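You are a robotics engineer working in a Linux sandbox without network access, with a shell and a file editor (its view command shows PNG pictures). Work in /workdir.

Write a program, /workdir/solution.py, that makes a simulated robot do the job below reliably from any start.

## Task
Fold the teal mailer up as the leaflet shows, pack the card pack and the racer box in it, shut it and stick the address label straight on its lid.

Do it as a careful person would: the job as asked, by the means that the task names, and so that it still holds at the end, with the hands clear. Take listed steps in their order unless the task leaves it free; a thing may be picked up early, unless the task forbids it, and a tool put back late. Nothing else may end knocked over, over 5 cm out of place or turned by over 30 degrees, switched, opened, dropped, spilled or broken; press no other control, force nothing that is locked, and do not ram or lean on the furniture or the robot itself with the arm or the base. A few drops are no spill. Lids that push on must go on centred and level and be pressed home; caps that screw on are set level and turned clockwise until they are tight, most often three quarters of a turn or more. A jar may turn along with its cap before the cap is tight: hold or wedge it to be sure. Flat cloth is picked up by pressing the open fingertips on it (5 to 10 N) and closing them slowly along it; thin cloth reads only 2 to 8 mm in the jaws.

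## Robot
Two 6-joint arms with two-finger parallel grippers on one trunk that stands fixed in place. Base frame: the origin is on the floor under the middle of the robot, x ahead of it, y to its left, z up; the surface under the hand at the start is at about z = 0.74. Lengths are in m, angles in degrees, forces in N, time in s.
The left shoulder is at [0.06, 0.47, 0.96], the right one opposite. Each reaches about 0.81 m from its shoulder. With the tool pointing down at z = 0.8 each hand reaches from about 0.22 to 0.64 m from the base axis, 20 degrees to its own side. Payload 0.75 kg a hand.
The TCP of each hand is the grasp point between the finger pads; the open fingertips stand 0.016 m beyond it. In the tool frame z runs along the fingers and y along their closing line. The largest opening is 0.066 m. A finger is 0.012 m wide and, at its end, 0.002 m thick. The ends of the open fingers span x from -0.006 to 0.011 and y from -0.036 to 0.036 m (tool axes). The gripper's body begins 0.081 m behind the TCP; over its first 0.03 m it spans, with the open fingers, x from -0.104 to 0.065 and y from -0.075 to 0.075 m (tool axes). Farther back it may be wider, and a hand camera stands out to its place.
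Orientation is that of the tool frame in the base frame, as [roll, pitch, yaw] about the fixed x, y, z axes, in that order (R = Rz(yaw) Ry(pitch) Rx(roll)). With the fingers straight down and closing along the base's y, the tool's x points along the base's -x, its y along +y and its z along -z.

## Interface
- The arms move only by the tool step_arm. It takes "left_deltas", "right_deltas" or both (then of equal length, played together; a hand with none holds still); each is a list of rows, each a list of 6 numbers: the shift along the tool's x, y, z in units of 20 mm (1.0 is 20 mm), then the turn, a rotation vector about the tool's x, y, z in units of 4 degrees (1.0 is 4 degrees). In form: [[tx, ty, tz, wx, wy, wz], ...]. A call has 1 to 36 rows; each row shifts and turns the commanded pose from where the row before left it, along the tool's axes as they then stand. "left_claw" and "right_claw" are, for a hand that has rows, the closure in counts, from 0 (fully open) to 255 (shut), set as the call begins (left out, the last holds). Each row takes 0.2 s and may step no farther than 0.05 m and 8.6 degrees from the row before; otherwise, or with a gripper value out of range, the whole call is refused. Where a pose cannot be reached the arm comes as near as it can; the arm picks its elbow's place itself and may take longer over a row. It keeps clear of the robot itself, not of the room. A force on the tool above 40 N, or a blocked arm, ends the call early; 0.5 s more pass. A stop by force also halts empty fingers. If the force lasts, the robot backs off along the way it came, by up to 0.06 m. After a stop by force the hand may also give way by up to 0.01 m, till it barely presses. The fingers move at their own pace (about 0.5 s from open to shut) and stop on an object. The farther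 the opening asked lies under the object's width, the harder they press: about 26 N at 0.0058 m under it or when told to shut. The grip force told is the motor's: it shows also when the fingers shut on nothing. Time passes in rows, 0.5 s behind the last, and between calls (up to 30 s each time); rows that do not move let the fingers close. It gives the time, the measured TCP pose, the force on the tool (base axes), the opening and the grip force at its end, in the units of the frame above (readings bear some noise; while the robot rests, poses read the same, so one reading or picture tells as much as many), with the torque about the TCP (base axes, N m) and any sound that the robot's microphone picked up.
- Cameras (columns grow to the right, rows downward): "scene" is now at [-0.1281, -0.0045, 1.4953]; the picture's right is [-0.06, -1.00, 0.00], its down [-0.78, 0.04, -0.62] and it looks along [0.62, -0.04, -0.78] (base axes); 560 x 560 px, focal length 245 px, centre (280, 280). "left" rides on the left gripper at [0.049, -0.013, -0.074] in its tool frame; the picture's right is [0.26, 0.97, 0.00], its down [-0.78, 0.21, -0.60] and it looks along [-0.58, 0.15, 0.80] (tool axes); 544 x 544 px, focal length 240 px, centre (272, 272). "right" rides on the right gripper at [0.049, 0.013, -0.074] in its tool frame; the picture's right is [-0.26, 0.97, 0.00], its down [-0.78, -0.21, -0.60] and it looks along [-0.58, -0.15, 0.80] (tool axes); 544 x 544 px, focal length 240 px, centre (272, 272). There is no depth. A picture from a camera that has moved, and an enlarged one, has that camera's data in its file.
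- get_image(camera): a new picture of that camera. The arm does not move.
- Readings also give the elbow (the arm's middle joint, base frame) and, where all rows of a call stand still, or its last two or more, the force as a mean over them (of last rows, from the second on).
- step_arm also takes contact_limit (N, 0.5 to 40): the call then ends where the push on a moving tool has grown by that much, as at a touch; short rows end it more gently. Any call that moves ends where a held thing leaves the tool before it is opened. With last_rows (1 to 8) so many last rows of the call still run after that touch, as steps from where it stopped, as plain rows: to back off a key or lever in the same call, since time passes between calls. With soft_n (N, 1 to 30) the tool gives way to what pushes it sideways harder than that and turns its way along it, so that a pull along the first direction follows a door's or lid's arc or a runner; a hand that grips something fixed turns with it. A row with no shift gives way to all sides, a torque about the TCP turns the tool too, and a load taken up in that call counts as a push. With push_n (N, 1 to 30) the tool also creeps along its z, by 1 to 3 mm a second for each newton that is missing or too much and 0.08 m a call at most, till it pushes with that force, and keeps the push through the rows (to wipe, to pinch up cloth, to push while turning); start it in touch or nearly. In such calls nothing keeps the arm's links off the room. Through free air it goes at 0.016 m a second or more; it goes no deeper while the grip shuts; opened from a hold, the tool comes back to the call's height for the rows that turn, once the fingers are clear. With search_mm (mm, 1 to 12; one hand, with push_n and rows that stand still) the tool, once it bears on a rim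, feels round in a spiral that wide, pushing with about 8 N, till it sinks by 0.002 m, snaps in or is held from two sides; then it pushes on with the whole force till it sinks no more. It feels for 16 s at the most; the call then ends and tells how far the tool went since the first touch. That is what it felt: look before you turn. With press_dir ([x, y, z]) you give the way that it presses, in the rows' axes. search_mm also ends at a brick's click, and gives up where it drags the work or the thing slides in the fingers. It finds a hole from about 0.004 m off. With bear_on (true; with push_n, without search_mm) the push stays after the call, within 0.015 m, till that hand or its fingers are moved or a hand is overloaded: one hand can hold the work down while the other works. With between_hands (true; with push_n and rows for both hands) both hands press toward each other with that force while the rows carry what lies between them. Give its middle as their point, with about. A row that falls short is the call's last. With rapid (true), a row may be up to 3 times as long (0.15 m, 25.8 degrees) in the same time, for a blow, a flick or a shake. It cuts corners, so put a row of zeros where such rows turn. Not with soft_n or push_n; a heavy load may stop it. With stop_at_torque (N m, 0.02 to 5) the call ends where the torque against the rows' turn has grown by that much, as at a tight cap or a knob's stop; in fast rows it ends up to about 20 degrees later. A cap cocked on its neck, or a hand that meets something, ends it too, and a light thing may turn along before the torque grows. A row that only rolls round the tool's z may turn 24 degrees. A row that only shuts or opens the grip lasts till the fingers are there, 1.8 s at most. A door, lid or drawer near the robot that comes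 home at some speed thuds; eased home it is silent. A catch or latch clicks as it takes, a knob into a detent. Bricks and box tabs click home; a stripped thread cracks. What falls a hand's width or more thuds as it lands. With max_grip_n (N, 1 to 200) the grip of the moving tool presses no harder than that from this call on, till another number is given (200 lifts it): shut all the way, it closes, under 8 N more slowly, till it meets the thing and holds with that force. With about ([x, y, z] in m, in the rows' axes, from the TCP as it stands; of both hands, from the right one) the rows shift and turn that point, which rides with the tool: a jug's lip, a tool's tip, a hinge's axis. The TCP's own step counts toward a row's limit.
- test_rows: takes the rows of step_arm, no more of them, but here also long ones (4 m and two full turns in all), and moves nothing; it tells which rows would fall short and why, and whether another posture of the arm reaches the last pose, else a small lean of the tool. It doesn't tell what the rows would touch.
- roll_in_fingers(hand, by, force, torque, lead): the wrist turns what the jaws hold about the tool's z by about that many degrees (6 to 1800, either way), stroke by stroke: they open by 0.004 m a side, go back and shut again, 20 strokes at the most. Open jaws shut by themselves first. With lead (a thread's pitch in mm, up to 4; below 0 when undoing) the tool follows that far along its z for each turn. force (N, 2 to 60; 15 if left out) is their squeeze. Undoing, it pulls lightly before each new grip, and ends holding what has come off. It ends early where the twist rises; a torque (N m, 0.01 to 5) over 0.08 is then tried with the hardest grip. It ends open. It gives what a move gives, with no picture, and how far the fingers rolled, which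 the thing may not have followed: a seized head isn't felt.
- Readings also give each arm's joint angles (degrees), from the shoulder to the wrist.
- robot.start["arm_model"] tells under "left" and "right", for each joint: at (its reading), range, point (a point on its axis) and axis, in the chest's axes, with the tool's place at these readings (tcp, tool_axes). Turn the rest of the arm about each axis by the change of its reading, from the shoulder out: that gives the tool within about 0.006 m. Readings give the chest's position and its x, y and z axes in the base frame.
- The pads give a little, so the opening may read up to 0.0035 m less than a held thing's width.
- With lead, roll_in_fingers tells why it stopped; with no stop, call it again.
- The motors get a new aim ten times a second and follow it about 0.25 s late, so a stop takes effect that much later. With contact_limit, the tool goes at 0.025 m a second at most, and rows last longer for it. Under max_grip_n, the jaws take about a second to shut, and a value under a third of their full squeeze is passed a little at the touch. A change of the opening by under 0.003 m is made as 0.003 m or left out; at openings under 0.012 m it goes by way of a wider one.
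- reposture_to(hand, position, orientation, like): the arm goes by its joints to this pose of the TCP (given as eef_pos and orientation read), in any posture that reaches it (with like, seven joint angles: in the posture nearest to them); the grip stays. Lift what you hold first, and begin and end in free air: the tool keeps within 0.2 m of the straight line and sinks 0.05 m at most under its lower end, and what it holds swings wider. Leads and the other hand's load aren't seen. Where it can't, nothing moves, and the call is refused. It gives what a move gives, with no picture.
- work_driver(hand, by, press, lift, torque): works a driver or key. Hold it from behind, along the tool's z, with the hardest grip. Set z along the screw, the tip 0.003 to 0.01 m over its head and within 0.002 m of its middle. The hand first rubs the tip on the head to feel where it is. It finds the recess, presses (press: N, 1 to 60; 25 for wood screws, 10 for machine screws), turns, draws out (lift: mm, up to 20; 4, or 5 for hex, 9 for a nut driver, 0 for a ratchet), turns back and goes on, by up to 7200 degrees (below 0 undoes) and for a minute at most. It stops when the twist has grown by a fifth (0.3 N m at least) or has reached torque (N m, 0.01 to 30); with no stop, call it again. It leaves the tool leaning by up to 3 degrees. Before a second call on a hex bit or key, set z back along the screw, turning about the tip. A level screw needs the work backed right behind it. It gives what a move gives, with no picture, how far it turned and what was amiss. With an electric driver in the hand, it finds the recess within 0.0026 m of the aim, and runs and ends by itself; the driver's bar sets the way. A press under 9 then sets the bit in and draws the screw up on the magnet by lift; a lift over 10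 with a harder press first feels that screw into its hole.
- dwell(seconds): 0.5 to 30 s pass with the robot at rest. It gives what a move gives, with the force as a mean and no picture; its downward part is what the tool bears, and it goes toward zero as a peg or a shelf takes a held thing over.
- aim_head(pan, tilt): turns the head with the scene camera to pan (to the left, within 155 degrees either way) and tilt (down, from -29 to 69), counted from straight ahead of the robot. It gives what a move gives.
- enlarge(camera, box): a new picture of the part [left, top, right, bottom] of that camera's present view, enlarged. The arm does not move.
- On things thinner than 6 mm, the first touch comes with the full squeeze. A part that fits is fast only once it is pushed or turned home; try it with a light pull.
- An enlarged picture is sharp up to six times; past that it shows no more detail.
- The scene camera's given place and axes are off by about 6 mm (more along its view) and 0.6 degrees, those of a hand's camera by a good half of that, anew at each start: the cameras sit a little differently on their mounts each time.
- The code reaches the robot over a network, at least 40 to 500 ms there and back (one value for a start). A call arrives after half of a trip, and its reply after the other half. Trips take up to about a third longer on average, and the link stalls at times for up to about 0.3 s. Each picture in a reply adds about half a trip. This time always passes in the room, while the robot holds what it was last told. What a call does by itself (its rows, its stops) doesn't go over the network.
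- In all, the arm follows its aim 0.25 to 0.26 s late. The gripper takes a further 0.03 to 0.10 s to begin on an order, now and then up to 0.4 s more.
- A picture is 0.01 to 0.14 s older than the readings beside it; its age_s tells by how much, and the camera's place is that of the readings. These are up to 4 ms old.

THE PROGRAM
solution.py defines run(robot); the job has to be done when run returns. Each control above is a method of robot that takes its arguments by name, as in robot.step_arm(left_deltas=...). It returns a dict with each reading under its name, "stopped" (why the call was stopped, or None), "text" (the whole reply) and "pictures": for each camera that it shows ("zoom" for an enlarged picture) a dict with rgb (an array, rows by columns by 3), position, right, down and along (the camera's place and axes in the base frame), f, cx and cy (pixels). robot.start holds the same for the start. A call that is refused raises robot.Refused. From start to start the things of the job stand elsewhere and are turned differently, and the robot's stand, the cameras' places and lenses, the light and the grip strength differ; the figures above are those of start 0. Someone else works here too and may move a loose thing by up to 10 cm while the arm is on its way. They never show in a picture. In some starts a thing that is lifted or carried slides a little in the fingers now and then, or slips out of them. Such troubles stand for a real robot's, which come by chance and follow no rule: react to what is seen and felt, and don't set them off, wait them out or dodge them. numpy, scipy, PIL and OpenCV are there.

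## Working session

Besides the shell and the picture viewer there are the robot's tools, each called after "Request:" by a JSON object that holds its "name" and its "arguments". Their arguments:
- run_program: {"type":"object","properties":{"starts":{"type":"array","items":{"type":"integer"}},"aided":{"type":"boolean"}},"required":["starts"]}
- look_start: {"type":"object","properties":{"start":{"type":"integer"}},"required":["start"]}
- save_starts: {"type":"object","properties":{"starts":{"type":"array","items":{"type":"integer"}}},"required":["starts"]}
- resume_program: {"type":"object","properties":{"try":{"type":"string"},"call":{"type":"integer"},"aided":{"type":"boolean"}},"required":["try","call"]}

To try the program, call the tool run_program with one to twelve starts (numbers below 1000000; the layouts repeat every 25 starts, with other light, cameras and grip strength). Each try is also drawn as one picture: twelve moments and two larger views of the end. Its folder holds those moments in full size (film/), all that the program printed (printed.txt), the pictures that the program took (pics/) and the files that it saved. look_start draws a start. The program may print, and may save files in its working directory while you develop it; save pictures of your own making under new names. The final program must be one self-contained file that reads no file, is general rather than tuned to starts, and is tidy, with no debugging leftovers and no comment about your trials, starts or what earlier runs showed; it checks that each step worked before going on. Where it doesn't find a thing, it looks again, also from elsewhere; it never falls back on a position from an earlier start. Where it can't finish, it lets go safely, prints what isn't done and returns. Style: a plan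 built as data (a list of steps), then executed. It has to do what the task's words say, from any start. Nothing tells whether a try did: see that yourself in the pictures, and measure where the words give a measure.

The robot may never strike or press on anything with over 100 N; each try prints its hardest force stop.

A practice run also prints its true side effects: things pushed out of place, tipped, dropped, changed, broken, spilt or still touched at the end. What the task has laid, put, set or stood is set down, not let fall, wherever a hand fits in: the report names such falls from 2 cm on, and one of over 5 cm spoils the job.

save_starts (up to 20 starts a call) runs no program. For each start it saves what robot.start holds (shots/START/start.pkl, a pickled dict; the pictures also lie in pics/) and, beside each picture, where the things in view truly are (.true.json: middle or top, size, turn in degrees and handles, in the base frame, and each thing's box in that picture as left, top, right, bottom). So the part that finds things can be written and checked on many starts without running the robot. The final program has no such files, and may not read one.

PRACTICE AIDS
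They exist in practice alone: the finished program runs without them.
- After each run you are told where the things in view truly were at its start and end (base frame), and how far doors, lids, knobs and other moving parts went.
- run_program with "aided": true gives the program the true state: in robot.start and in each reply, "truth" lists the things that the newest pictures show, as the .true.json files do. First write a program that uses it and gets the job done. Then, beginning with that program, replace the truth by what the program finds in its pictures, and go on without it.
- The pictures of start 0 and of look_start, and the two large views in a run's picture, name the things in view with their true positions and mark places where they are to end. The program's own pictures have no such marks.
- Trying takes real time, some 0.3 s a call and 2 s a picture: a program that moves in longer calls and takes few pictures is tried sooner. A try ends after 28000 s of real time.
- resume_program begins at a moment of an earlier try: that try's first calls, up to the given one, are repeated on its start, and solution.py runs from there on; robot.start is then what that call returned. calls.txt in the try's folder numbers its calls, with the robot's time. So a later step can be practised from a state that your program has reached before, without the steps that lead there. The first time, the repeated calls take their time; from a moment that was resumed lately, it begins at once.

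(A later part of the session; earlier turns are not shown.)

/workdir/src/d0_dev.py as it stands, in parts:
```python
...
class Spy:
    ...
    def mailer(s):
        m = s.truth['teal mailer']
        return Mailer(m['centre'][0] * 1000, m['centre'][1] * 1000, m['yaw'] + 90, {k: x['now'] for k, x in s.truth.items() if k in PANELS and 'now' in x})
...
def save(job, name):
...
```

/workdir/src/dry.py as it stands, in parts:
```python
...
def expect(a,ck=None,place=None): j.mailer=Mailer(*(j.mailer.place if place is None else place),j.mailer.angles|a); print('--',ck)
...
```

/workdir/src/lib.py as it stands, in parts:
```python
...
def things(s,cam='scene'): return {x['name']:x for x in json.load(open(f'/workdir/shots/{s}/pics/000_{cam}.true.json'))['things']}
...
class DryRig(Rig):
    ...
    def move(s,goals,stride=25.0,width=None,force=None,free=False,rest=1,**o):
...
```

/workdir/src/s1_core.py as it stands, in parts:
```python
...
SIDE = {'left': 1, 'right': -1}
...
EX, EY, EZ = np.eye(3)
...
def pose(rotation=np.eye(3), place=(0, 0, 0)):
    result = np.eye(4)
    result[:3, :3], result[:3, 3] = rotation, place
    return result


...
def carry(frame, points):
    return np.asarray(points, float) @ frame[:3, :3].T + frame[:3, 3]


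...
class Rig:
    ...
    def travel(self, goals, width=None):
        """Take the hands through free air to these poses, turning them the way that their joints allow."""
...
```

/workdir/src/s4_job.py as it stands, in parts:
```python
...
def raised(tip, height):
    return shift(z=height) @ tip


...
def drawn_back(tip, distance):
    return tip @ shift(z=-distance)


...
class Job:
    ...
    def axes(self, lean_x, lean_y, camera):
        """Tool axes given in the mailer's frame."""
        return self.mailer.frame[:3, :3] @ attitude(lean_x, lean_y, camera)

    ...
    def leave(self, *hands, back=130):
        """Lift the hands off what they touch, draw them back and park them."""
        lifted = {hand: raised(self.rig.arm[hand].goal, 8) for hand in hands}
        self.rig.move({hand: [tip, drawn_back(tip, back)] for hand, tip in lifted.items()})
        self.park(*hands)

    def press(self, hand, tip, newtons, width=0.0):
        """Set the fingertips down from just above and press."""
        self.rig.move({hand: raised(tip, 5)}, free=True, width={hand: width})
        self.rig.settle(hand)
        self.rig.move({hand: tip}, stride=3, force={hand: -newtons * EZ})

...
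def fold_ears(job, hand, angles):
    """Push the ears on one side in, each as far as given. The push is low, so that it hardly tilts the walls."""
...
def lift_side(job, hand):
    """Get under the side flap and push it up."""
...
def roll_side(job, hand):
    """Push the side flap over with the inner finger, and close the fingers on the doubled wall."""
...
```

```bash
cd /workdir/src; cat s2_model.py; cat s3_cal.py
```

```text
# ---------------------------------------------------------------- the mailer and how it is seen

CARD = 3.0


class Panel:
    """A convex piece of card, hinged to its parent along the side from its last corner to its first."""

    def __init__(self, parent, corners, creases=()):
        self.parent = parent
        self.corners = np.array(corners, float)
        sides = np.roll(self.corners, -1, 0) - self.corners
        normals = np.column_stack([sides[:, 1], -sides[:, 0]]) / norm(sides, axis=1)[:, None]
        self.normals = normals * np.sign(normals[0] @ (self.corners[0] - self.corners.mean(0)))
        self.bounds = (self.normals * self.corners).sum(1)
        self.hinge = np.r_[self.corners[0], CARD / 2]
        self.axis = np.cross(EZ, np.r_[self.normals[-1], 0])
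        marks = [(*(self.corners[i] + side * share), *self.normals[i], i not in creases and i != len(sides) - 1)
                 for i, side in enumerate(sides) if norm(side) > 8
                 for share in np.linspace(0, 1, int(norm(side) / 5) + 3)[1:-1]]
        self.marks = np.array(marks)            # points on the outline: place, outward normal, whether it is cut


def mailer_panels():
    def whole(half):
        return half + [(x, -y) for x, y in reversed(half)]

    panels = {
        'floor': Panel(None, whole([(-56.5, 93.2), (56.5, 93.2)]), (0, 1, 2)),
        'front wall': Panel('floor', whole([(-56.5, 90), (-121.4, 90)]), (0, 2)),
        'back wall': Panel('floor', whole([(56.5, 90), (121.4, 90)]), (0, 1, 2)),
        'lid': Panel('back wall', whole([(121.4, 82), (231.4, 82)]), (0, 1, 2)),
        'tuck flap': Panel('lid', whole([(231.4, 77.4), (273, 77.4), (281.3, 74.3), (287.1, 68.6), (291.3, 57)])),
    }
    ear = [(60, 90), (60.4, 138.3), (63, 142.5), (103.8, 142.5), (117.8, 116.3), (119.6, 90)]
    wing = [(125.8, 82), (127.1, 93), (132.2, 104), (140.1, 114), (153.1, 125.8), (171, 138.2), (206.1, 138.2),
            (225.5, 82)]
    for hand, side in SIDE.items():
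        for name, parent, corners, creases in (
                ('front ear', 'front wall', [(-x, y) for x, y in ear], ()),
                ('back ear', 'back wall', ear, ()),
                ('outer wall', 'floor', [(-57.9, 93.2), (-57.9, 158.2), (57.9, 158.2), (57.9, 93.2)], (1,)),
                ('wall top', f'{hand} outer wall', [(-54, 158.2), (-54, 165), (54, 165), (54, 158.2)], (1,)),
                ('inner wall', f'{hand} wall top', [(-54, 165), (-50.9, 228.7), (50.9, 228.7), (54, 165)], ()),
                ('wing', 'lid', wing, ())):
            panels[f'{hand} {name}'] = Panel(parent, [(x, y * side) for x, y in corners], creases)
    return panels


PANELS = mailer_panels()


class Mailer:
    """Where the mailer lies and how far each of its creases is folded."""

    def __init__(self, x, y, yaw, angles=None):
        self.place = vec(x, y, yaw)
        self.angles = dict.fromkeys(PANELS, 0.0) | (angles or {})

    @property
    def frame(self):
        return on_table(*self.place)

    def changed(self, move=(0, 0, 0), angles=None):
        return Mailer(*(self.place + move), self.angles | (angles or {}))

    def frames(self):
        frames = {None: self.frame}
        for name, panel in PANELS.items():
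            frames[name] = frames[panel.parent] @ about(panel.hinge, panel.axis, self.angles[name])
        return np.array([frames[name] for name in PANELS])

    def spot(self, panel, point):
        """Where a point, given as it lies on the flat blank, has gone with its panel."""
        return carry(self.frames()[list(PANELS).index(panel)], point)

    def footprint(self):
        """Corners of each panel in the world."""
        return [carry(frame, np.c_[panel.corners, np.zeros(len(panel.corners))])
                for frame, panel in zip(self.frames(), PANELS.values())]

    def depth(self, eye, rays):
        """How many ray lengths from the eye each ray meets card."""
        nearest = np.full(len(rays), np.inf)
        for frame, panel in zip(self.frames(), PANELS.values()):
            origin, way = carry(inv(frame), eye), rays @ frame[:3, :3]
            for level in (0.0, CARD):
                reach = (level - origin[2]) / np.where(np.abs(way[:, 2]) < 1e-9, 1e-9, way[:, 2])
                spots = origin[:2] + way[:, :2] * reach[:, None]
                inside = (spots @ panel.normals.T < panel.bounds + 0.5).all(1) & (reach > 0)
                nearest = np.where(inside, np.minimum(nearest, reach), nearest)
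        return nearest


class Outline:
    """The points of a mailer's outline that a picture should show as an edge of its teal faces."""

    def __init__(self, mailer, picture, only=None):
        self.picture = picture
        eye, frames, rows = picture.camera[:3, 3], mailer.frames(), []
        for i, (name, panel) in enumerate(PANELS.items()):
            local = carry(inv(frames[i]), eye)
            if (only is None or name in only) and abs(local[2]) > 0.12 * norm(local - panel.hinge):
                level = CARD * (local[2] > 0)
                rows += [(i, x, y, level, nx, ny, 0, cut) for x, y, nx, ny, cut in panel.marks]
        rows = np.array(rows).reshape(-1, 8)
        self.panel, self.local = rows[:, 0].astype(int), rows[:, 1:4]
        points = self.points(frames)
        outward = np.einsum('nij,nj->ni', frames[self.panel, :3, :3], rows[:, 4:7])
        along = np.einsum('nij,nj->ni', frames[self.panel, :3, :3], np.cross(EZ, rows[:, 4:7]))
        pixels = picture.pixels(points)
        tangent = picture.pixels(points + along) - pixels
        normal = np.column_stack([tangent[:, 1], -tangent[:, 0]]) / (norm(tangent, axis=1)[:, None] + 1e-9)
        normal *= np.sign((normal * (picture.pixels(points + outward) - pixels)).sum(1))[:, None]
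        distance = carry(inv(picture.camera), points)[:, 2]
        unhidden = mailer.depth(eye, points - eye) > 1 - 4 / np.maximum(distance, 5)
        beyond = mailer.depth(eye, picture.rays(pixels + normal * (2 + 2.5 * picture.focal / np.maximum(distance, 20))[:, None]))
        edge_on_view = (rows[:, 7] > 0) & (((eye - points) * outward).sum(1) > 0.35 * norm(eye - points, axis=1))
        keep = (distance > 25) & unhidden & (np.isinf(beyond) | edge_on_view)
        keep &= ((pixels > 6) & (pixels < vec(*picture.teal.shape[::-1]) - 6)).all(1)
        self.panel, self.local, self.normal, self.expected = self.panel[keep], self.local[keep], normal[keep], pixels[keep]

    def points(self, frames):
        return np.einsum('nij,nj->ni', frames[self.panel, :3, :3], self.local) + frames[self.panel, :3, 3]

    def search(self, reach):
        """Look across the outline, this many pixels either way, for the place where the teal ends."""
        steps = np.arange(-reach - 3, reach + 3.1, 0.5)
        line = self.expected[:, None] + self.normal[:, None] * steps[:, None]
        teal, tint, light = (Picture.sample(layer, line) for layer in
                             (self.picture.teal, self.picture.tint, self.picture.light))
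        with np.errstate(invalid='ignore'):
            drop = teal[:, 4:-8] - teal[:, 8:-4]
            real = (tint[:, 1:-11] > 0.2) & (drop > 0.3 * teal[:, 1:-11]) & (light[:, 11:-1] > 0.45 * light[:, 1:-11])
        score = np.where(real, drop, 0) * (1 - 0.4 * np.abs(steps[6:-6]) / reach)
        best, each = score.argmax(1), np.arange(len(score))
        window = np.stack([teal[each, best + k] for k in range(2, 11)], 1)
        share = np.clip((window - window[:, -1:]) / (window[:, :1] - window[:, -1:] + 1e-6), 0, 1)
        offset = steps[best + 2] + (share.sum(1) - 0.5) * 0.5
        self.found = (score[each, best] > 7) & np.isfinite(offset)
        self.seen = self.expected + self.normal * np.nan_to_num(offset)[:, None]
        return self

    def misfit(self, frames, camera=None):
        pixels = self.picture.pixels(self.points(frames), camera)
        return ((pixels - self.seen) * self.normal).sum(1)[self.found]


def robust_fit(residuals, count, scale, prior=None, rounds=3):
    """A few reweighted Gauss-Newton rounds from zero. Returns the values and their information matrix."""
    x = np.zeros(count)
    pull = np.diag(1 / np.asarray(prior if prior is not None else [1e3] * count, float) ** 2)
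    base = residuals(x)
    jacobian = np.column_stack([(residuals(step * 0.01) - base) / 0.01 for step in np.eye(count)])
    for _ in range(rounds):
        now = residuals(x)
        weighted = jacobian.T / (scale ** 2 + now ** 2)
        information = weighted @ jacobian
        x = x - np.linalg.solve(information + pull, weighted @ now + pull @ x)
    return x, information


def find_flat(picture):
    """Search the whole table top in a picture for the flat blank."""
    cell, size = 4.0, 161
    x, y = np.meshgrid(np.arange(-150, 900, cell), np.arange(-700, 700, cell), indexing='ij')
    tint = Picture.sample(picture.tint, picture.pixels(np.stack([x, y, np.full_like(x, TABLE + CARD)], -1)))
    light = Picture.sample(picture.light, picture.pixels(np.stack([x, y, np.full_like(x, TABLE + CARD)], -1)))
    evidence = (np.nan_to_num(tint) > 0.25) * 1.0 - ((np.nan_to_num(tint) < 0.12) & (np.nan_to_num(light) > 90))
    best = (-np.inf, None)
    for yaw in range(-180, 180, 3):
        shape = np.zeros((size, size), np.uint8)
        for corners in Mailer(0, 0, yaw).footprint():
            cv2.fillConvexPoly(shape, np.round(corners[:, 1::-1] / cell + size // 2).astype(np.int32), 1)
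        score = cv2.matchTemplate(evidence.astype(np.float32), shape.astype(np.float32), cv2.TM_CCORR) / shape.sum()
        i, j = np.unravel_index(score.argmax(), score.shape)
        if score[i, j] > best[0]:
            best = (score[i, j], Mailer(x[i + size // 2, 0], y[0, j + size // 2], yaw))
    if best[0] < 0.4:
        raise Setback('the flat mailer is not in view')
    return best[1]


def fit_camera(mailer, picture, reaches=(30, 20, 12, 6, 4, 3)):
    """Move the picture's camera to where the known mailer says it was. Returns the information on that pose."""
    frames = mailer.frames()
    for reach in reaches:
        outline = Outline(mailer, picture).search(reach)
        if outline.found.sum() < 40:
            return None
        x, information = robust_fit(lambda x: outline.misfit(frames, picture.camera @ nudge(x)), 6,
                                    max(0.4, reach / 5), [20, 20, 20, 5, 5, 5])
        picture.camera = picture.camera @ nudge(x)
    close = np.abs(outline.misfit(frames)) < 0.8
    return information if close.sum() > 60 and close.mean() > 0.75 else None


# ---------------------------------------------------------------- calibration on the flat blank

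FINGER_CORNERS = np.array([(x, y, 16.0) for y in (33.2, -33.2) for x in (8.9, -1.5)])
SURVEY = [(0, 10, 180), (-15, 30, 130), (10, 35, 90), (20, 15, 40), (-25, 10, 20), (-30, 30, 100), (0, 40, 170),
          (15, 20, 220), (-20, 5, 260), (-30, 15, 190), (0, 5, 110)]


def finger_corners(pictures, mount):
    """Pixels of the corners of the open fingertips, which stay dark while the background changes."""
    brightest = np.max([picture.rgb.max(2) for picture in pictures], 0)
    found = []
    for ends in FINGER_CORNERS.reshape(2, 2, 3):
        a, b, root = pictures[0].pixels([*ends, ends.mean(0) * (1, 1.1, -0.25)], mount)
        left, top = ((a + b) / 2 - 60).astype(int)
        window = cv2.resize(brightest[top:top + 120, left:left + 120], None, fx=4, fy=4, interpolation=cv2.INTER_CUBIC)
        dark = (window < np.percentile(window, (8, 70)).mean()).astype(np.uint8)
        contour = max(cv2.findContours(dark, cv2.RETR_EXTERNAL, cv2.CHAIN_APPROX_NONE)[0], key=cv2.contourArea)
        rim = (contour[:, 0] + 0.5) / 4 + (left, top)
        along = unit(b - a)
        ahead = vec(along[1], -along[0]) * np.sign(vec(along[1], -along[0]) @ (a - root))
        first, second = rim[np.argmax(rim @ (ahead - 0.6 * along))], rim[np.argmax(rim @ (ahead + 0.3 * along))]
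        across, back = ((rim - (first + second) / 2) @ np.column_stack([along, -ahead])).T
        lines = []
        for chosen in ((np.abs(across) < 0.3 * norm(b - a)) & (back < 4),
                       (np.abs(norm(rim - first, axis=1) - 17) < 11) & (back > 3) & (across < 0),
                       (np.abs(norm(rim - second, axis=1) - 17) < 11) & (back > 3) & (across > 0)):
            if chosen.sum() < 10:
                return None
            middle = rim[chosen].mean(0)
            normal = np.linalg.svd(rim[chosen] - middle, full_matrices=False)[2][1]
            lines.append(np.r_[normal, -normal @ middle])
        found += [crossing[:2] / crossing[2] for crossing in np.cross(lines[0], lines[1:])]
    return np.array(found)


def survey_poses(arm, blank):
    """Fingertip poses from which the hand's camera sees the blank at many attitudes."""
    side, middle = SIDE[arm.name], carry(blank.frame, (40, 0, 0))
    for lean_x, lean_y, camera in SURVEY:
        axes = attitude(lean_x, side * lean_y, side * camera)
        gaze = axes @ arm.mount[:3, 2]
        place = middle - 90 * gaze * (1, 1, 0) + (0, 0, 100)
        for back in range(0, 200, 20):
            tip = pose(axes, (np.clip(place[0] - back, 290, 450), place[1] + side * back, place[2]))
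            if arm.reaches(shift(20, -side * 20) @ tip) and arm.reaches(tip):
                yield tip
                break


def fit_arm(arm, views, nominal, corners):
    """Find the arm's base, joint offsets and camera mount from pictures whose true camera poses are known."""
    spread = np.r_[[15, 15, 5, 0.5, 0.5, 2], [2.5] * 6, [4, 4, 4, 0.4, 0.4, 0.4]]
    pivot = shift(320, 0, TABLE)

    def apply(x):
        arm.base, arm.offsets, arm.mount = pivot @ nudge(x[:6]) @ inv(pivot), np.radians(x[6:12]), nominal @ nudge(x[12:])

    def residuals(x):
        apply(x)
        parts = []
        for picture, information in views:
            error = inv(picture.camera) @ arm.true_tool(picture.q) @ arm.mount
            doubt = inv(information + np.eye(6) * 1e-3) + np.diag(vec(0.35, 0.35, 0.35, 0.08, 0.08, 0.08) ** 2)
            parts.append(np.linalg.cholesky(inv(doubt)).T @ np.r_[error[:3, 3], np.degrees(rotvec_of(error))])
        if corners is not None:
            parts.append((views[0][0].pixels(FINGER_CORNERS, arm.mount) - corners).ravel() / 0.6)
        return np.concatenate(parts + [x / spread])

    result = least_squares(residuals, np.zeros(18), x_scale=spread, loss='soft_l1', f_scale=2, max_nfev=15)
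    return np.sqrt((residuals(result.x)[:6 * len(views)].reshape(-1, 6) ** 2).mean(1))


def calibrate_arm(rig, hand, blank):
    arm, pictures, views = rig.arm[hand], [], []
    nominal = arm.mount
    for tip in list(survey_poses(arm, blank)):
        rig.travel({hand: tip})
        picture = rig.picture(hand)
        pictures.append(picture)
        information = fit_camera(blank, picture, (30, 20, 12, 6, 4, 3) if len(views) > 1 else (45, 35, 25, 18, 12, 6, 4, 3))
        note('view', hand, len(pictures), information is not None)  # dev
        if information is not None:
            views.append((picture, information))
            if len(views) < 4:
                fit_arm(arm, views, nominal, None)
                arm.goal = arm.tip
    if len(views) < 6:
        raise Setback(f'the {hand} camera has seen too little of the mailer')
    corners = finger_corners(pictures, nominal)
    misfits = fit_arm(arm, views, nominal, corners)
    note(hand, misfits.round(1), np.degrees(arm.offsets).round(2), (inv(nominal) @ arm.mount)[:3, 3].round(1), (pictures[0].pixels(FINGER_CORNERS, arm.mount) - corners).round(1).ravel())  # dev
    arm.goal = arm.tip
    if np.median(misfits) > 2.5:
        raise Setback('the mailer did not lie still')
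```

```bash
cd /workdir/src; for f in d0_dev.py x7.py xr.py mk.py dry.py lg.sh mont.py lib.py o8.py o9.py; do echo "### $f"; cat $f; done; ls ../runs/058_start13 | head -50
```

```text
### d0_dev.py


# ---- dev layer
import pickle, os, time
np.set_printoptions(precision=2, suppress=True, linewidth=220)
LOG = open('log.txt', 'w') if not os.environ.get('OFFLINE') else None
def note(*a): print(*a, file=LOG, flush=True)
class Spy:
    def __init__(s, robot, n=0):
        s._r = robot; s.start = robot.start; s.Refused = robot.Refused; s.n = n; s.truth = {}; s.now = {}; s.eat(robot.start); s.last = robot.start
    def eat(s, r):
        if r.get('truth'):
            s.now = {x['name'].replace('teal mailer ', '').replace('lid wing', 'wing'): x for x in r['truth']}; s.truth.update(s.now)
    def __getattr__(s, k):
        f = getattr(s._r, k)
        def g(**a):
            s.n += 1; r = f(**a); s.eat(r); s.last = r if 'clock' in r and 'left_eef_pos' in r else s.last
            if r.get('stopped'): note('STOP', s.n, r['stopped'][:150])
            for kk, v in r.items():
                if not ('times; it has' in kk or kk.startswith(('left_', 'right_', 'chest', 'head', 'left joints', 'right joints', 'stopped')) or kk in ('text', 'clock', 'truth', 'pictures', 'arm_model', 'stops so far', 'taken')): note('NOTE', s.n, kk, ':', v)
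            return r
        return g
    def angles(s):
        return ' '.join(f"{''.join(w[0] for w in k.split())}={x['now']:.0f}" for k, x in s.now.items() if 'now' in x and abs(x['now']) > 1.5)
    def mailer(s):
        m = s.truth['teal mailer']
        return Mailer(m['centre'][0] * 1000, m['centre'][1] * 1000, m['yaw'] + 90, {k: x['now'] for k, x in s.truth.items() if k in PANELS and 'now' in x})
def snap(rig, name, X=None, size=420, cam='scene'):
    if cam == 'scene':
        if not hasattr(rig, 'scene0'): rig.scene0 = rig.picture('scene')
        p = rig.scene0; c = p.pixels(X); h = size / 2 * p.focal / carry(inv(p.camera), X)[2]; c = np.clip(c, h, 560 - h)
        d = rig.call('enlarge', camera='scene', box=[int(v) for v in (c[0] - h, c[1] - h, c[0] + h, c[1] + h)])['pictures']['zoom']
    else: d = rig.call('get_image', camera=cam)['pictures'][cam]
    cv2.imwrite(name + '.png', d['rgb'][:, :, ::-1])
def save(job, name):
    r = job.rig.robot; job.rig.robot = None; s0 = job.rig.__dict__.pop('scene0', None)
    def plain(o):
        if isinstance(o, (Arm, Rig, Mailer, Job)): return ('@', type(o).__name__, plain(o.__dict__))
        if isinstance(o, dict): return {k: plain(v) for k, v in o.items()}
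        return o
    pickle.dump((plain(job), r.n, r.truth), open(f'ck_{name}.pkl', 'wb')); job.rig.robot = r
    if s0: job.rig.scene0 = s0
    note('== checkpoint', name, 'call', r.n, 't', r.last.get('clock'))
def restore(blob, robot):
    def full(o):
        if isinstance(o, tuple) and len(o) == 3 and isinstance(o[0], str) and o[0] == '@':
            x = object.__new__(globals()[o[1]]); x.__dict__.update(full(o[2])); return x
        if isinstance(o, dict): return {k: full(v) for k, v in o.items()}
        return o
    j, n, truth = pickle.loads(blob); job = full(j)
    if robot is not None:
        job.rig.robot = Spy(robot, n); job.rig.robot.truth = truth | job.rig.robot.truth
    return job
def guarded(f):
    def run(robot):
        try: f(restore(CK, robot) if CK else Job(Spy(robot)))
        except Exception:
            import traceback; note("\n".join(l[:170] for l in traceback.format_exc().splitlines() if "^^" not in l and "~~" not in l)[-600:])
    return run
def rel(job,h,panel,outward):
    R=job.rig.robot; a=job.rig.arm[h]; m=R.mailer(); t=a.tip; t=t@shift(0,np.sign(t[:3,1]@outward)*a.width/2,0)
    return f"{R.angles()} at {(m.place).round()} tip {carry(inv(m.frames()[list(PANELS).index(panel)]),t[:3,3]).round(1)} F {a.force.round()} w {a.width:.1f}"
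SAID=[0]; SNAP=[True]
def _say(job,h='right',panel='floor',outward=EZ):
    n=f's{SAID[0]:02d}'; SAID[0]+=1
    if SNAP[0]: snap(job.rig,n,carry(job.mailer.frame,(0,0,60)))
    note(n,rel(job,h,panel,outward))
Job.say=_say
LOOKS=[0]
def _look(job,*a,**k):
    rig=job.rig; R=rig.robot; seen={}; data={}
    if not hasattr(rig,'scene0'): rig.scene0=rig.picture('scene')
    p=rig.scene0
    def zoom(X,size):
        c=p.pixels(X); h=size/2*p.focal/carry(inv(p.camera),X)[2]
        d=rig.call('enlarge',camera='scene',box=[int(v) for v in (c[0]-h,c[1]-h,c[0]+h,c[1]+h)])['pictures']['zoom']; seen.update(R.now); return d
    data['scene']=zoom(carry(job.mailer.frame,(20,0,60)),520)
    for h in HANDS:
        data[h]=rig.call('get_image',camera=h)['pictures'][h]; seen.update(R.now); a=rig.arm[h]; data[h]['camera']=a.true_tool(a.q)@a.mount
    for n in PANELS:
        if n!='floor' and n not in seen and (abs(R.mailer().angles[n])>3 or 'wall' in n and 'left' not in n and 'right' not in n):
            zoom(R.mailer().spot(n,np.r_[PANELS[n].corners.mean(0),0]),110)
    before=job.mailer; job.mailer=R.mailer()
    pickle.dump(dict(pics=data,place=job.mailer.place,angles=job.mailer.angles,seen=list(seen),truth=R.truth,tips={h:(a.tip,a.width) for h,a in rig.arm.items()}),open(f'look{LOOKS[0]:02d}.pkl','wb')); LOOKS[0]+=1
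    note('look',job.mailer.place.round(),' '.join(f"{''.join(w[0] for w in k.split())}={v:.0f}{'' if k in seen else '?'}" for k,v in job.mailer.angles.items() if abs(v)>1.5), rig.heard); rig.heard=''
Job.look=_look
### x7.py
def steps(job,expect):
    SNAP[0]=False
    crease_wall(job,'back',158,10); expect({'back wall':92,'left back ear':0},'b2')
    job.drag(Mailer(*WORKPLACE)); expect({},'d3',WORKPLACE)
    raise_handle(job,'front'); expect({'left front ear':55},'h2')
    crease_wall(job,'front',158,10); expect({'front wall':92,'left front ear':0},'f2')
    SNAP[0]=True
    fold_ears(job,'left',{'front':153,'back':153}); expect({'left front ear':88,'left back ear':88},'e1')
    lift_side(job,'left'); 
    if job.rig.robot: save(job,'up')
    roll_side(job,'left'); expect({'left outer wall':90,'left wall top':90,'left inner wall':90},'s1'); job.say()
### xr.py
@guarded
def run(job):
    def expect(a,ck=None,place=None):
        job.look()
        if ck: save(job,ck)
    steps(job,expect)
### mk.py
#!/usr/bin/env python3
# mk.py exp.py [run ckname]  -> solution.py
import sys,glob,base64,pickle,py_compile,os
os.chdir('/workdir/src')
s=''.join(open(f).read() for f in sorted(glob.glob('s[0-9]*.py')))+open('d0_dev.py').read()
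if len(sys.argv)>2:
    d=sorted(glob.glob(f'/workdir/runs/{sys.argv[2]}*'))[0]; b=open(f'{d}/ck_{sys.argv[3]}.pkl','rb').read()
    s+=f"import base64\nCK=base64.b64decode({base64.b64encode(b)!r})\nCKNAME={sys.argv[3]!r}\n"; print('resume',os.path.basename(d),'call',pickle.loads(b)[1])
else: s+="CK=None\n"
open('/workdir/solution.py','w').write(s+open(sys.argv[1]).read()); py_compile.compile('/workdir/solution.py',doraise=True); print('built')
### dry.py
from lib import *
import sys
exec(open(sys.argv[1]).read())
j=dry(eval(sys.argv[2]),6); j.rig.skip=sys.argv[3].split(',') if len(sys.argv)>3 else ()
def expect(a,ck=None,place=None): j.mailer=Mailer(*(j.mailer.place if place is None else place),j.mailer.angles|a); print('--',ck)
steps(j,expect)
### lg.sh
#!/bin/bash
d=$(ls -dt /workdir/runs/*/ | head -1); cat $d/log.txt
### mont.py
import sys,cv2,numpy as np,glob,os
# mont.py run cols size names...
run=sorted(glob.glob('/workdir/runs/*'),key=os.path.getmtime)[-1] if sys.argv[1]=='-' else glob.glob(f'/workdir/runs/{sys.argv[1]}_*')[0]
cols,size=int(sys.argv[2]),int(sys.argv[3])
fs=[f for n in sys.argv[4:] for f in sorted(glob.glob(f'{run}/{n}.png')+glob.glob(f'{run}/{n}.jpg'))]
ims=[]
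for f in fs:
    im=cv2.imread(f); im=cv2.resize(im,(size,size),interpolation=cv2.INTER_AREA if size<im.shape[0] else cv2.INTER_CUBIC)
    cv2.putText(im,os.path.basename(f)[:-4],(3,14),0,0.5,(0,255,255),1); ims.append(im)
while len(ims)%cols: ims.append(np.zeros_like(ims[0]))
cv2.imwrite('/workdir/v/a.png',np.vstack([np.hstack(ims[i:i+cols]) for i in range(0,len(ims),cols)])); print(run,len(fs))
### lib.py
import os,glob; os.environ['OFFLINE']='1'
for f in sorted(glob.glob('/workdir/src/s[0-9]*.py'))+['/workdir/src/d0_dev.py']: exec(compile(open(f).read(),f,'exec'))
def start(s): return pickle.load(open(f'/workdir/shots/{s}/start.pkl','rb'))
import json
def things(s,cam='scene'): return {x['name']:x for x in json.load(open(f'/workdir/shots/{s}/pics/000_{cam}.true.json'))['things']}
def true_mailer(s):
    t=things(s)['teal mailer']; return Mailer(t['centre'][0]*1000,t['centre'][1]*1000,t['yaw']+90)
from scipy.optimize import nnls
def box(x,y,z): return np.array([[a,b,c] for a in x for b in y for c in z],float)
def mailer_parts(m): return {n:carry(f,[[x,y,z] for x,y in p.corners for z in (0,3)]) for f,(n,p) in zip(m.frames(),PANELS.items())}
def hand_parts(G,w,h):
    f=np.vstack([box((-a,a),(i,o),(z,)) for z,a,i,o in ((0,5.5,0,2.5),(-57,24,4,25),(-70,28,5,26),(-97,21,7,26))])+[0,w/2,0]; s=-13 if h=='left' else 13
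    P={'f+':f,'f-':f*[1,-1,1],'rail':box((-22,22),(-75,75),(-97,-122)),'cube':box((22,62),(s-13,s+13),(-88,-112)),'d405':box((-115,-40),(-22,22),(-113,-160)),
       'motor':box((-40,15),(-20,20),(-122,-155)),'wrist':box((-28,28),(-28,28),(-155,-235))}
    return {k:carry(G,v) for k,v in P.items()}
def cdist(a,b):
    ca,cb=a.mean(0),b.mean(0); lo=norm(ca-cb)-norm(a-ca,axis=1).max()-norm(b-cb,axis=1).max()
    if lo>50: return lo
    Mx=np.zeros((5,len(a)+len(b))); Mx[:3]=np.vstack([a-ca,ca-b]).T/1000; Mx[3,:len(a)]=30; Mx[4,len(a):]=30
    return nnls(Mx,[0,0,0,30,30],maxiter=2000)[1]*1000
PLATFORM=box((-300,175),(-700,700),(780,835))
ARM={h:Arm(h,start(13)) for h in HANDS}
def short(n): return ''.join(x[0] for x in n.split()) if ' ' in n else n
def gaps(m,hands,extra={},thr=12,ik=True):
    Pm=mailer_parts(m); H={h:hand_parts(G,w,h) for h,(G,w) in hands.items()}; out={}
    for h,(G,w) in hands.items():
        if ik:
            a=ARM[h]
            try:
                q=a.joints_for(G); mg=np.degrees(np.minimum(q-a.limits[:,0],a.limits[:,1]-q))
                if mg.min()<6: out[f'{h[0]} IK{mg.argmin()}']=mg.min()
                fr=np.eye(4); pt=[]
                for ax,p,an in zip(a.axes,a.points,q-a.zero):
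                    pt.append(carry(fr,p)); fr=fr@about(p,ax,np.degrees(an))
                H[h]['arm']=np.vstack([box(*[(-25,25)]*3)+pt[4],box(*[(-30,30)]*3)+pt[2]])
            except Setback: out[h[0]+' IK']=-1
        for k,v in H[h].items():
            if k[0]!='f': out[f'{h[0]}.{k}-table']=v[:,2].min()-740
            for n,p in {**Pm,'platform':PLATFORM,**extra}.items(): out[f"{h[0]}.{k}-{short(n)}"]=cdist(v,p)
    if len(H)==2:
        for k,v in H['left'].items():
            for n,p in H['right'].items(): out[f'l.{k}-r.{n}']=cdist(v,p)
    return {k:round(v) for k,v in out.items() if v<thr or 'IK' in k}
def draw(m,hands,name='/workdir/v/b.png',extra={},size=420,span=520):
    """three orthographic views"""
    from scipy.spatial import ConvexHull
    parts=[(v,(160,150,20)) for v in mailer_parts(m).values()]+[(v,(0,120,230)) for v in extra.values()]
    for h,(G,w) in hands.items(): parts+=[(v,(60,60,200) if h=='left' else (60,60,60)) for v in hand_parts(G,w,h).values()]
    ims=[]; c=carry(m.frame,(20,0,0))
    for A_ in (np.array([[0,-1,0],[-1,0,0]]),np.array([[0,-1,0],[0,0,-1]]),np.array([[1,0,0],[0,0,-1]])):
        im=np.full((size,size,3),255,np.uint8); o=c+(0,0,span*.35*(A_[1,2]!=0))
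        for v,col in parts:
            p=((v-o)@A_.T*size/span+size/2); cv2.polylines(im,[cv2.convexHull((p*16).astype(np.int32))],True,col,1,cv2.LINE_AA,4)
        ims.append(im)
    im=np.hstack(ims)
    if name: cv2.imwrite(name,im)
    return im
def optimise(f,x0,sig,n=600,seed=0):
    """maximise f by a small evolution strategy"""
    rg=np.random.default_rng(seed); x=np.array(x0,float); sig=np.array(sig,float); best=(f(x),x.copy()); s=sig.copy()
    for g in range(n//20):
        X=x+s*rg.standard_normal((20,len(x))); v=np.array([f(a) for a in X]); i=np.argsort(-v)[:5]
        if v[i[0]]>best[0]: best=(v[i[0]],X[i[0]].copy())
        s=0.7*s+0.3*np.sqrt(((X[i]-x)**2).mean(0)); x=X[i].mean(0)
    return best
class DryRig(Rig):
    """kinematic stand-in that reports reach and clearance"""
    def __init__(s,job,thr=6):
        s.job=job; s.arm={h:Arm(h,start(13)) for h in HANDS}; s.thr=thr; s.heard=''; s.n=0; s.extra={}; s.skip=(); s.frames=[]; s.robot=None
        for h in HANDS: s.anchor(h,park_pose(h))
    def anchor(s,h,tip,flipped=False):
        a=s.arm[h]; a.q=a.joints_for(tip,flipped=flipped); a.goal=tip; a.synced=True
    def settle(s,*a,**k): pass
    def grip(s,h,w,**k): s.arm[h].width=w
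    def move(s,goals,stride=25.0,width=None,force=None,free=False,rest=1,**o):
        goals={h:g if isinstance(g,list) else [g] for h,g in goals.items()}
        ways=s.in_step({h:s.arm[h].goal for h in goals},goals,20,8); out={}
        for h,w in (width or {}).items(): s.arm[h].width=w
        for i in range(1,len(next(iter(ways.values())))):
            for h in ways:
                a=s.arm[h]; q=a.joints_for(ways[h][i],a.q); j=np.degrees(np.abs(q-a.q).max()); a.q=q; a.goal=ways[h][i]
                mg=np.degrees(np.minimum(q-a.limits[:,0],a.limits[:,1]-q))
                if mg.min()<8: out[f'{h[0]}.IK{mg.argmin()}']=min(out.get(f'{h[0]}.IK{mg.argmin()}',99),round(mg.min()))
                if j>25: out[f'{h[0]}.jump']=round(j)
            for k,v in gaps(s.job.mailer,{h:(a.goal,a.width) for h,a in s.arm.items()},s.extra,30,False).items():
                two='-r.' in k
                if (v<s.thr or two and v<25) and not any(k[2]=='f' and k.endswith('-'+x) for x in s.skip): out[k]=min(out.get(k,99),v)
        s.n+=1; s.frames.append((s.job.mailer,{h:(a.goal,a.width) for h,a in s.arm.items()}))
        if out: print(s.n,' '.join(f'{k}={v}' for k,v in out.items()))
def dry(m,thr=6):
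    j=object.__new__(Job); j.mailer=m; j.rig=DryRig(j,thr); j.look=lambda *a,**k:None; j.say=lambda *a,**k:None; return j
def worst(m,hands,skip=(),extra={}):
    g=gaps(m,hands,extra,thr=60)
    g={k:(-50 if v<0 else v*2) if 'IK' in k else v-20*('-r.' in k) for k,v in g.items() if not any(k[2]=='f' and k.endswith('-'+x) for x in skip)}
    k=min(g,key=g.get) if g else None
    return (g[k],k) if g else (60,None)
DryRig.call=lambda *a,**k:None
def judge(states,skip=(),extra={},show=False):
    """worst clearance over successive states, with joint continuity"""
    q={}; out=[]
    for m,H in states:
        g=gaps(m,H,extra,thr=60,ik=False)
        g={k:v-15*('-r.' in k) for k,v in g.items() if not any(k[2]=='f' and k.endswith('-'+x) for x in skip)}
        for h,(G,w) in H.items():
            a=ARM[h]
            try:
                q[h]=a.joints_for(G,q.get(h)); mg=np.degrees(np.minimum(q[h]-a.limits[:,0],a.limits[:,1]-q[h])); g[f'{h[0]}.IK{mg.argmin()}']=round(mg.min()); g[h[0]+'.sing']=round(abs(np.degrees(q[h][4])))
                a.joints_for(shift(12,-12*SIDE[h],0)@G,q[h])
            except Setback: g[h[0]+'.IK']=-40
        k=min(g,key=g.get); out.append((g[k],k))
    if show: print(out)
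    v=np.array([v for v,k in out]); return v.min()+0.02*np.minimum(v,25).sum()
def best(f,x0s,sig,skip,n=240,cost=lambda x:0,extra={}):
    for x0 in x0s:
        b=optimise(lambda x:judge(f(x),skip,extra)-cost(x),x0,sig,n); print(np.round(b[1]),end=' '); judge(f(b[1]),skip,extra,True)
### o8.py
from lib import *
import sys
hand=sys.argv[1]; side=SIDE[hand]; o=OTHER[hand]   # hand = holder
def work(m):
    s=-side; R=m.frame[:3,:3]; out=[]
    for lx,ly,cam,p,w in ((5,46,205,(-32,55,16),0),(-12,53,190,(32,55,16),0),(-28,24,180,(-3,80,58),66),(-28,8,180,(-3,80,28),30),(-28,0,180,(-3,75,30),66)):
        out.append((pose(R@attitude(lx,ly*s,cam*s),carry(m.frame,(p[0],p[1]*s,p[2]))),w))
    return out
ms=[Mailer(*pl,{'back wall':95,'front wall':93,f'{hand} front ear':90,f'{hand} back ear':90}) for pl in ([(425,0,-7),(415,60,-12)] if hand=='left' else [(425,0,-7),(415,-90,-12)])]
def f(x,show=False):
    v=[]
    for i,m in enumerate(ms):
        G=grounded(pose(m.frame[:3,:3]@attitude(x[2],x[3]*side,x[4]*side),carry(m.frame,(x[0],x[1]*side,0))),CARD)
        v.append(judge([(m,{hand:(drawn_back(G,120),0)}),(m,{hand:(drawn_back(G,60),0)}),(m,{hand:(G,0)})],['floor'],show=show))
        if i==0:
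            H=hand_parts(G,0,hand); d=min((cdist(a,b),k,kk) for W,w in work(m) for k,a in hand_parts(W,w,o).items() for kk,b in H.items())
            v.append(d[0]-10)
            if show: print('   hands',d)
    return min(v)-0.05*abs(x[1])
for cam in (180,-130,-90,-45,0,90):
    b=optimise(f,[-5,25,-28 if cam==180 else -10,22,cam],[6,8,6,6,12],100); print(hand,np.round(b[1]),round(b[0]),end=' '); f(b[1],True)
### o9.py
from lib import *
for hand in HANDS:
    side=SIDE[hand]; a=ARM[hand]
    for pl in ([(415,0,-12),(415,-90,-12),(415,0,0),(380,-60,10)] if hand=='left' else [(415,0,-12),(415,70,-12),(415,0,0),(380,50,10)]):
        m=Mailer(*pl); R=m.frame[:3,:3]
        for cam,lx in ((0,-12),(0,0),(180,-28)):
            out=[]
            for ly,p in ((6,(0,200,0)),(47,(0,220,6)),(50,(0,150,90)),(24,(0,80,58)),(0,(0,88,28))):
                try:
                    q=a.joints_for(pose(R@attitude(lx*(p[2]>10),ly*side,cam*side),carry(m.frame,(p[0],p[1]*side,p[2])))); out.append(str(np.degrees(q[3:]).round().astype(int)))
                except Setback: out.append('X')
            print(hand,pl,cam,lx,*out)
print(np.degrees(a.limits).round())
calls.txt
ck_b2.pkl
ck_d3.pkl
ck_e1.pkl
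ck_f2.pkl
ck_h2.pkl
ck_s1.pkl
ck_up.pkl
film
film.png
log.txt
look00.pkl
look01.pkl
look02.pkl
look03.pkl
look04.pkl
look05.pkl
pics
printed.txt
s10.png
s11.png
s12.png
s13.png
s14.png
s15.png
s16.png
s17.png
s18.png
s19.png
s20.png
s21.png
s22.png
s23.png
s24.png
s25.png
s26.png
s27.png
s28.png
s29.png
s30.png
s31.png
s32.png
solution.py
```

```bash
cd /workdir/src; tail -30 ../runs/058_start13/log.txt | cut -c1-220; python3 mont.py 058 3 420 's27' 's28' 's29' 's30' 's31' 's32'
```

```text
s10 lfe=58 fw=90 rfe=-19 lbe=5 bw=85 at [427.   0.  -8.] tip [-71.8 131.8  -2.9] F [-8.  4.  3.] w 0.0
s11 lfe=149 fw=90 rfe=-19 lbe=5 bw=85 at [427.   0.  -8.] tip [-72.4 132.8  -5. ] F [10. -6. -7.] w 0.0
s12 lfe=83 fw=90 rfe=-19 lbe=5 bw=85 at [427.   0.  -8.] tip [-71.2 133.4  -8.3] F [11. -6. -8.] w 0.0
s13 lbe=55 fw=90 rfe=-19 lfe=83 bw=85 at [427.   0.  -8.] tip [ 73.  131.2  -4.3] F [12. -2. -8.] w 0.0
s14 lbe=153 fw=90 rfe=-19 lfe=83 bw=81 at [427.   0.  -8.] tip [ 69.9 133.3  -5.4] F [-8.  6.  6.] w 0.0
s15 lbe=86 lfe=83 fw=90 rfe=-19 bw=81 at [427.   0.  -8.] tip [ 68.  134.8  -9.8] F [-7.  2.  3.] w 0.0
look [427.   0.  -8.] fw=90? bw=81? lfe=83 lbe=86? rfe=-19 rbe=-25 
== checkpoint e1 call 241 t 483.4
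s16 lw=2 fw=92 rfe=-19 lbe=86 bw=92 rbe=-25 at [424.  -3.  -8.] tip [ 50.3 116.  134. ] F [17. -7. -3.] w 0.0
s17 fw=90 rfe=-19 bw=92 rbe=-25 lfe=83 at [424.  -3.  -8.] tip [108.6 165.8 177.4] F [ 2. -2. -6.] w 0.0
s18 liw=9 lwt=10 fw=90 rfe=-19 low=9 lbe=86 lfe=83 bw=92 at [424.  -5.  -8.] tip [  2.3 227.1  -2.1] F [ 1.  3. -6.] w 66.1
s19 fw=90 rfe=-19 lbe=86 lfe=83 bw=92 rbe=-25 at [424.  -5.  -8.] tip [  1.5 238.9   0.7] F [ 1. -1.  4.] w 65.7
s20 liw=15 fw=90 rfe=-19 lwt=27 low=6 lbe=86 lfe=83 bw=92 at [425.  -7.  -9.] tip [ -0.8 228.2  -0. ] F [ 0.  4. -5.] w 66.1
s21 lwt=7 fw=90 rfe=-19 lfe=83 lbe=86 bw=92 rbe=-25 at [425.  -7.  -9.] tip [ -3.9 239.5  -9.2] F [ 2. -1.  4.] w 65.7
s22 fw=90 rfe=-19 lwt=7 bw=92 rbe=-25 at [425.  -7.  -9.] tip [  0.6 226.8  -2.8] F [-5.  2.  4.] w 0.0
s23 liw=9 fw=90 rfe=-19 lwt=21 low=58 lbe=87 lfe=87 bw=90 at [425.  -8. -10.] tip [  1.8 210.3  -1.6] F [ 4. -0. -5.] w 0.0
== checkpoint up call 271 t 540.3
s24 lwt=76 liw=14 low=89 lbe=90 lfe=90 fw=90 rfe=-19 bw=89 at [425.  -8.  -9.] tip [  6.3 197.1  -2. ] F [ 3. -2.  6.] w 66.1
s25 lwt=100 low=90 liw=20 lbe=90 lfe=90 fw=90 rfe=-19 bw=89 at [425.  -8.  -9.] tip [  6.  198.   -1.2] F [ 1. -2.  7.] w 56.2
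s26 low=90 lwt=99 liw=42 lfe=90 lbe=90 fw=90 rfe=-19 bw=89 at [425.  -7.  -9.] tip [  4.8 203.3  -1.4] F [-4.  6.  4.] w 44.5
s27 low=90 liw=58 lwt=99 lfe=90 lbe=90 fw=90 rfe=-19 bw=89 at [424.  -7.  -9.] tip [ 0.5 98.4 22.2] F [-5.  7.  4.] w 30.4
s28 liw=68 low=89 lwt=95 lfe=90 lbe=90 fw=91 rfe=-19 bw=89 at [423.  -5.  -8.] tip [-0.  94.5 25. ] F [-6.  6.  4.] w 22.0
STOP 284 stopped in row 4 (left hand): the held thing left the tool; the commanded pose is now the measured one
trouble {'left': (array([ 55.,  40.,  93., -48.,  33.,  84.]), (np.float64(8.512383918687567), np.float64(0.3843567601593989)))}
s29 liw=108 low=90 lwt=70 lfe=90 lbe=90 fw=90 rfe=-19 bw=89 at [424.  -6.  -8.] tip [ 1.2 95.  27.3] F [ 4. -8. -9.] w 10.6
s30 liw=108 low=90 lwt=72 lfe=90 lbe=90 fw=91 rfe=-19 bw=88 at [425.  -6.  -9.] tip [-0.2 94.4 27.9] F [  6. -11.  -3.] w 8.4
s31 liw=102 low=90 lwt=77 lfe=90 lbe=90 fw=90 rfe=-19 bw=88 at [424.  -6.  -9.] tip [  0.9 102.5  28. ] F [-2.  3.  0.] w 24.3
look [435.   4.  -9.] fw=85? bw=88? lfe=90 lbe=90? low=90 lwt=79 liw=100? rfe=-19 rbe=-25 
== checkpoint s1 call 306 t 585.9
s32 lwt=79 lfe=90 rfe=-19 low=90 rbe=-25 at [435.   4.  -9.] tip [ -20.  -284.8  235.4] F [ 5.  2. -3.] w 29.6
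/workdir/runs/058_start13 6
```

View /workdir/v/a.png

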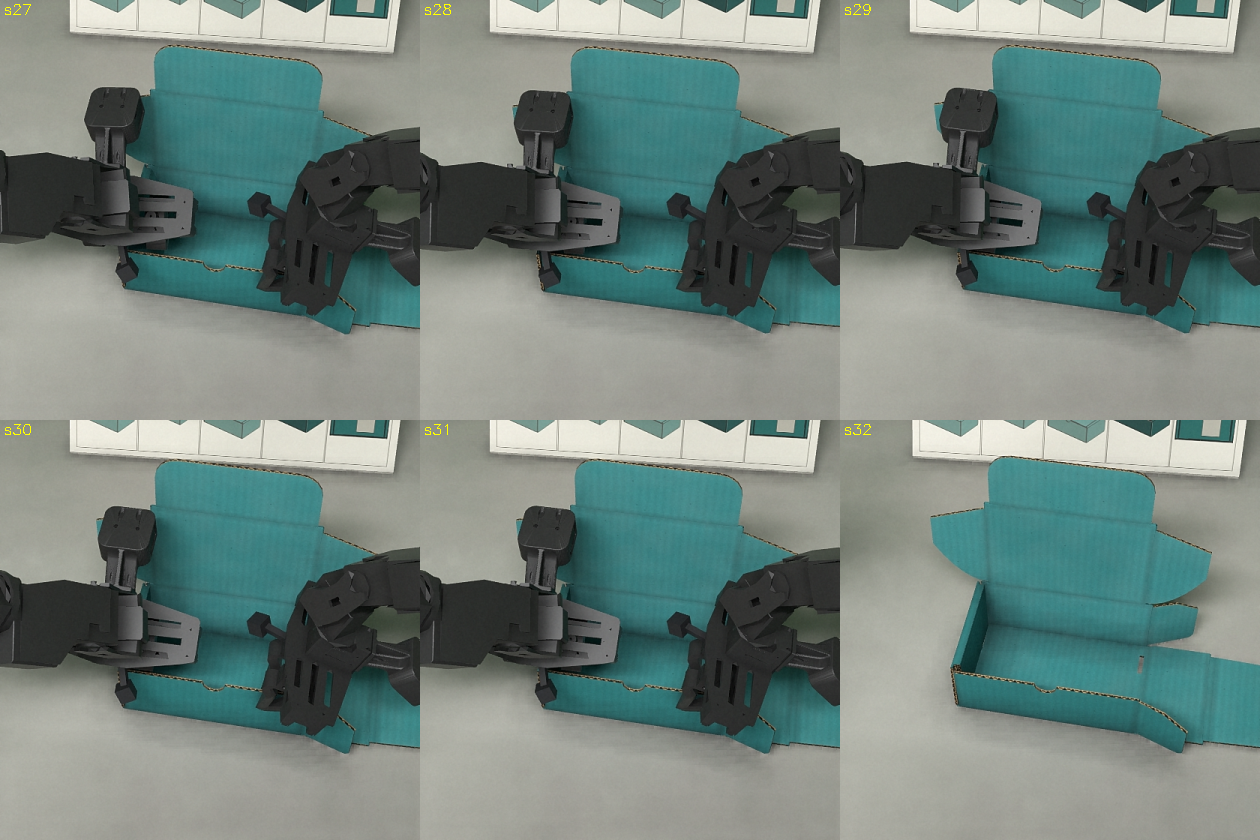

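```bash
cd /workdir/src; cat > /tmp/q.py <<'E'
from lib import *
for s in range(25):
    try: t=things(s)
    except Exception as e: print(s,e); continue
    o=[]
    for n,x in t.items():
        if n.startswith('teal mailer ') : continue
        c=x.get('centre') or x.get('top'); o.append(f"{n[:9]}({c[0]*1000:.0f},{c[1]*1000:.0f},{x.get('yaw',0):.0f})")
    print(s,' '.join(o))
E
cp /tmp/q.py q.py; python3 q.py | cut -c1-260
cat > x9.py <<'E'
def seat(job,hand,newtons):
    side=SIDE[hand]; rig=job.rig
    tip=pose(job.axes(-28,0,180*side),carry(job.mailer.frame,(0,side*87.5,70)))
    rig.travel({hand:drawn_back(tip,60)},{hand:0})
    for n in newtons:
        job.press(hand,tip,n) if n==newtons[0] else rig.move({hand:tip},force={hand:-n*EZ},rest=3)
        job.say(hand,'floor',EZ)
    rig.move({hand:raised(tip,15)}); job.say(hand,'floor',EZ)
    job.leave(hand,back=60)
def steps(job,expect):
    seat(job,'left',(6,12,18,24)); expect({},'p1')
    fold_ears(job,'right',{'front':153,'back':153}); expect({'right front ear':88,'right back ear':88},'e2')
    lift_side(job,'right'); 
    if job.rig.robot: save(job,'up2')
    roll_side(job,'right'); expect({'right outer wall':90,'right wall top':90,'right inner wall':90},'s2'); job.say()
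E
python3 dry.py x9.py "Mailer(435,4,-9,{'back wall':88,'front wall':88,'left front ear':90,'left back ear':90,'left outer wall':90,'left wall top':90,'left inner wall':90,'right front ear':-19,'right back ear':-25})" lfe,rfe,lbe,rbe,floor,row,low,liw,lwt,riw,rwt,fw
```

```text
0 teal mail(286,-6,-63) card pack(373,294,17) racer box(342,420,10) address l(338,-431,-80) order boa(356,362,14)
1 teal mail(372,-130,-55) card pack(248,320,-85) racer box(378,326,-92) address l(320,-432,-108) order boa(318,323,-88)
2 teal mail(329,9,-93) card pack(295,363,-115) racer box(410,303,-122) address l(252,-374,-86) order boa(357,331,-118)
3 teal mail(277,24,-122) card pack(559,352,99) racer box(429,338,92) address l(267,-351,-100) label fee(308,-358,-100)
4 teal mail(267,-44,-83) card pack(287,415,171) racer box(259,288,164) address l(254,-364,-84)
5 teal mail(348,-25,-57) card pack(404,353,23) racer box(360,475,16) address l(227,-384,-113) label fee(265,-400,-113) red t-shi(653,-541,0)
6 teal mail(353,-168,-39) card pack(346,272,22) racer box(303,395,15) address l(307,-506,-92) order boa(322,338,19)
7 teal mail(350,110,-109) card pack(249,447,-76) racer box(376,472,-83) address l(321,-366,-58) order boa(317,460,-79)
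8 teal mail(303,25,-74) card pack(294,286,-24) racer box(354,401,-31) address l(227,-453,-92) order boa(326,348,-27)
9 teal mail(361,-38,-110) card pack(446,418,175) racer box(428,289,168) address l(364,-408,-118)
10 teal mail(321,-115,-106) card pack(427,266,55) racer box(325,346,48) address l(358,-452,-82)
11 teal mail(361,74,-66) card pack(525,459,173) racer box(503,331,166) address l(327,-333,-120)
12 teal mail(328,-115,-82) card pack(395,355,162) racer box(349,233,155) address l(230,-413,-113) order boa(370,289,159) label fee(269,-429,-113) red t-shi(653,-641,0)
13 teal mail(348,0,-90) card pack(345,323,-6) racer box(365,452,-13) address l(278,-348,-99)
14 teal mail(282,-24,-53) card pack(373,311,-100) racer box(499,281,-107) address l(251,-418,-88) order boa(441,295,-103)
15 teal mail(389,-105,-114) card pack(360,288,24) racer box(313,409,17) address l(246,-421,-83)
16 teal mail(322,-116,-136) card pack(280,290,-21) racer box(333,409,-28) address l(277,-432,-63) order boa(309,354,-24)
17 teal mail(250,83,-91) card pack(273,397,-9) racer box(300,524,-16) address l(268,-334,-91) order boa(287,465,-12)
18 teal mail(293,-13,-59) card pack(299,400,-132) racer box(390,308,-139) address l(298,-421,-87)
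19 teal mail(380,-87,-150) card pack(326,238,2) racer box(329,368,-5) address l(321,-386,-105) order boa(328,308,-1)
20 teal mail(280,95,-105) card pack(282,557,-173) racer box(292,427,-180) address l(258,-311,-124)
21 teal mail(283,-42,-72) card pack(407,300,107) racer box(281,268,100) address l(360,-429,-128) order boa(339,283,104)
22 teal mail(344,-56,-139) card pack(339,321,-102) racer box(465,287,-109) address l(373,-387,-68) label fee(411,-372,-68)
23 teal mail(366,63,-73) card pack(359,401,-81) racer box(489,415,-88) address l(325,-341,-120)
24 teal mail(330,-87,-74) card pack(304,297,-29) racer box(373,407,-36) address l(284,-423,-60)
-- p1
-- e2
31 r.f+-rw=0 r.f--rw=0
32 r.f+-rw=0 r.f--rw=0
-- s2
```

```bash
cd /workdir/src; cat x9.py xr.py > /tmp/x.py; python3 mk.py /tmp/x.py 058 s1
```

```text
resume 058_start13 call 306
built
```

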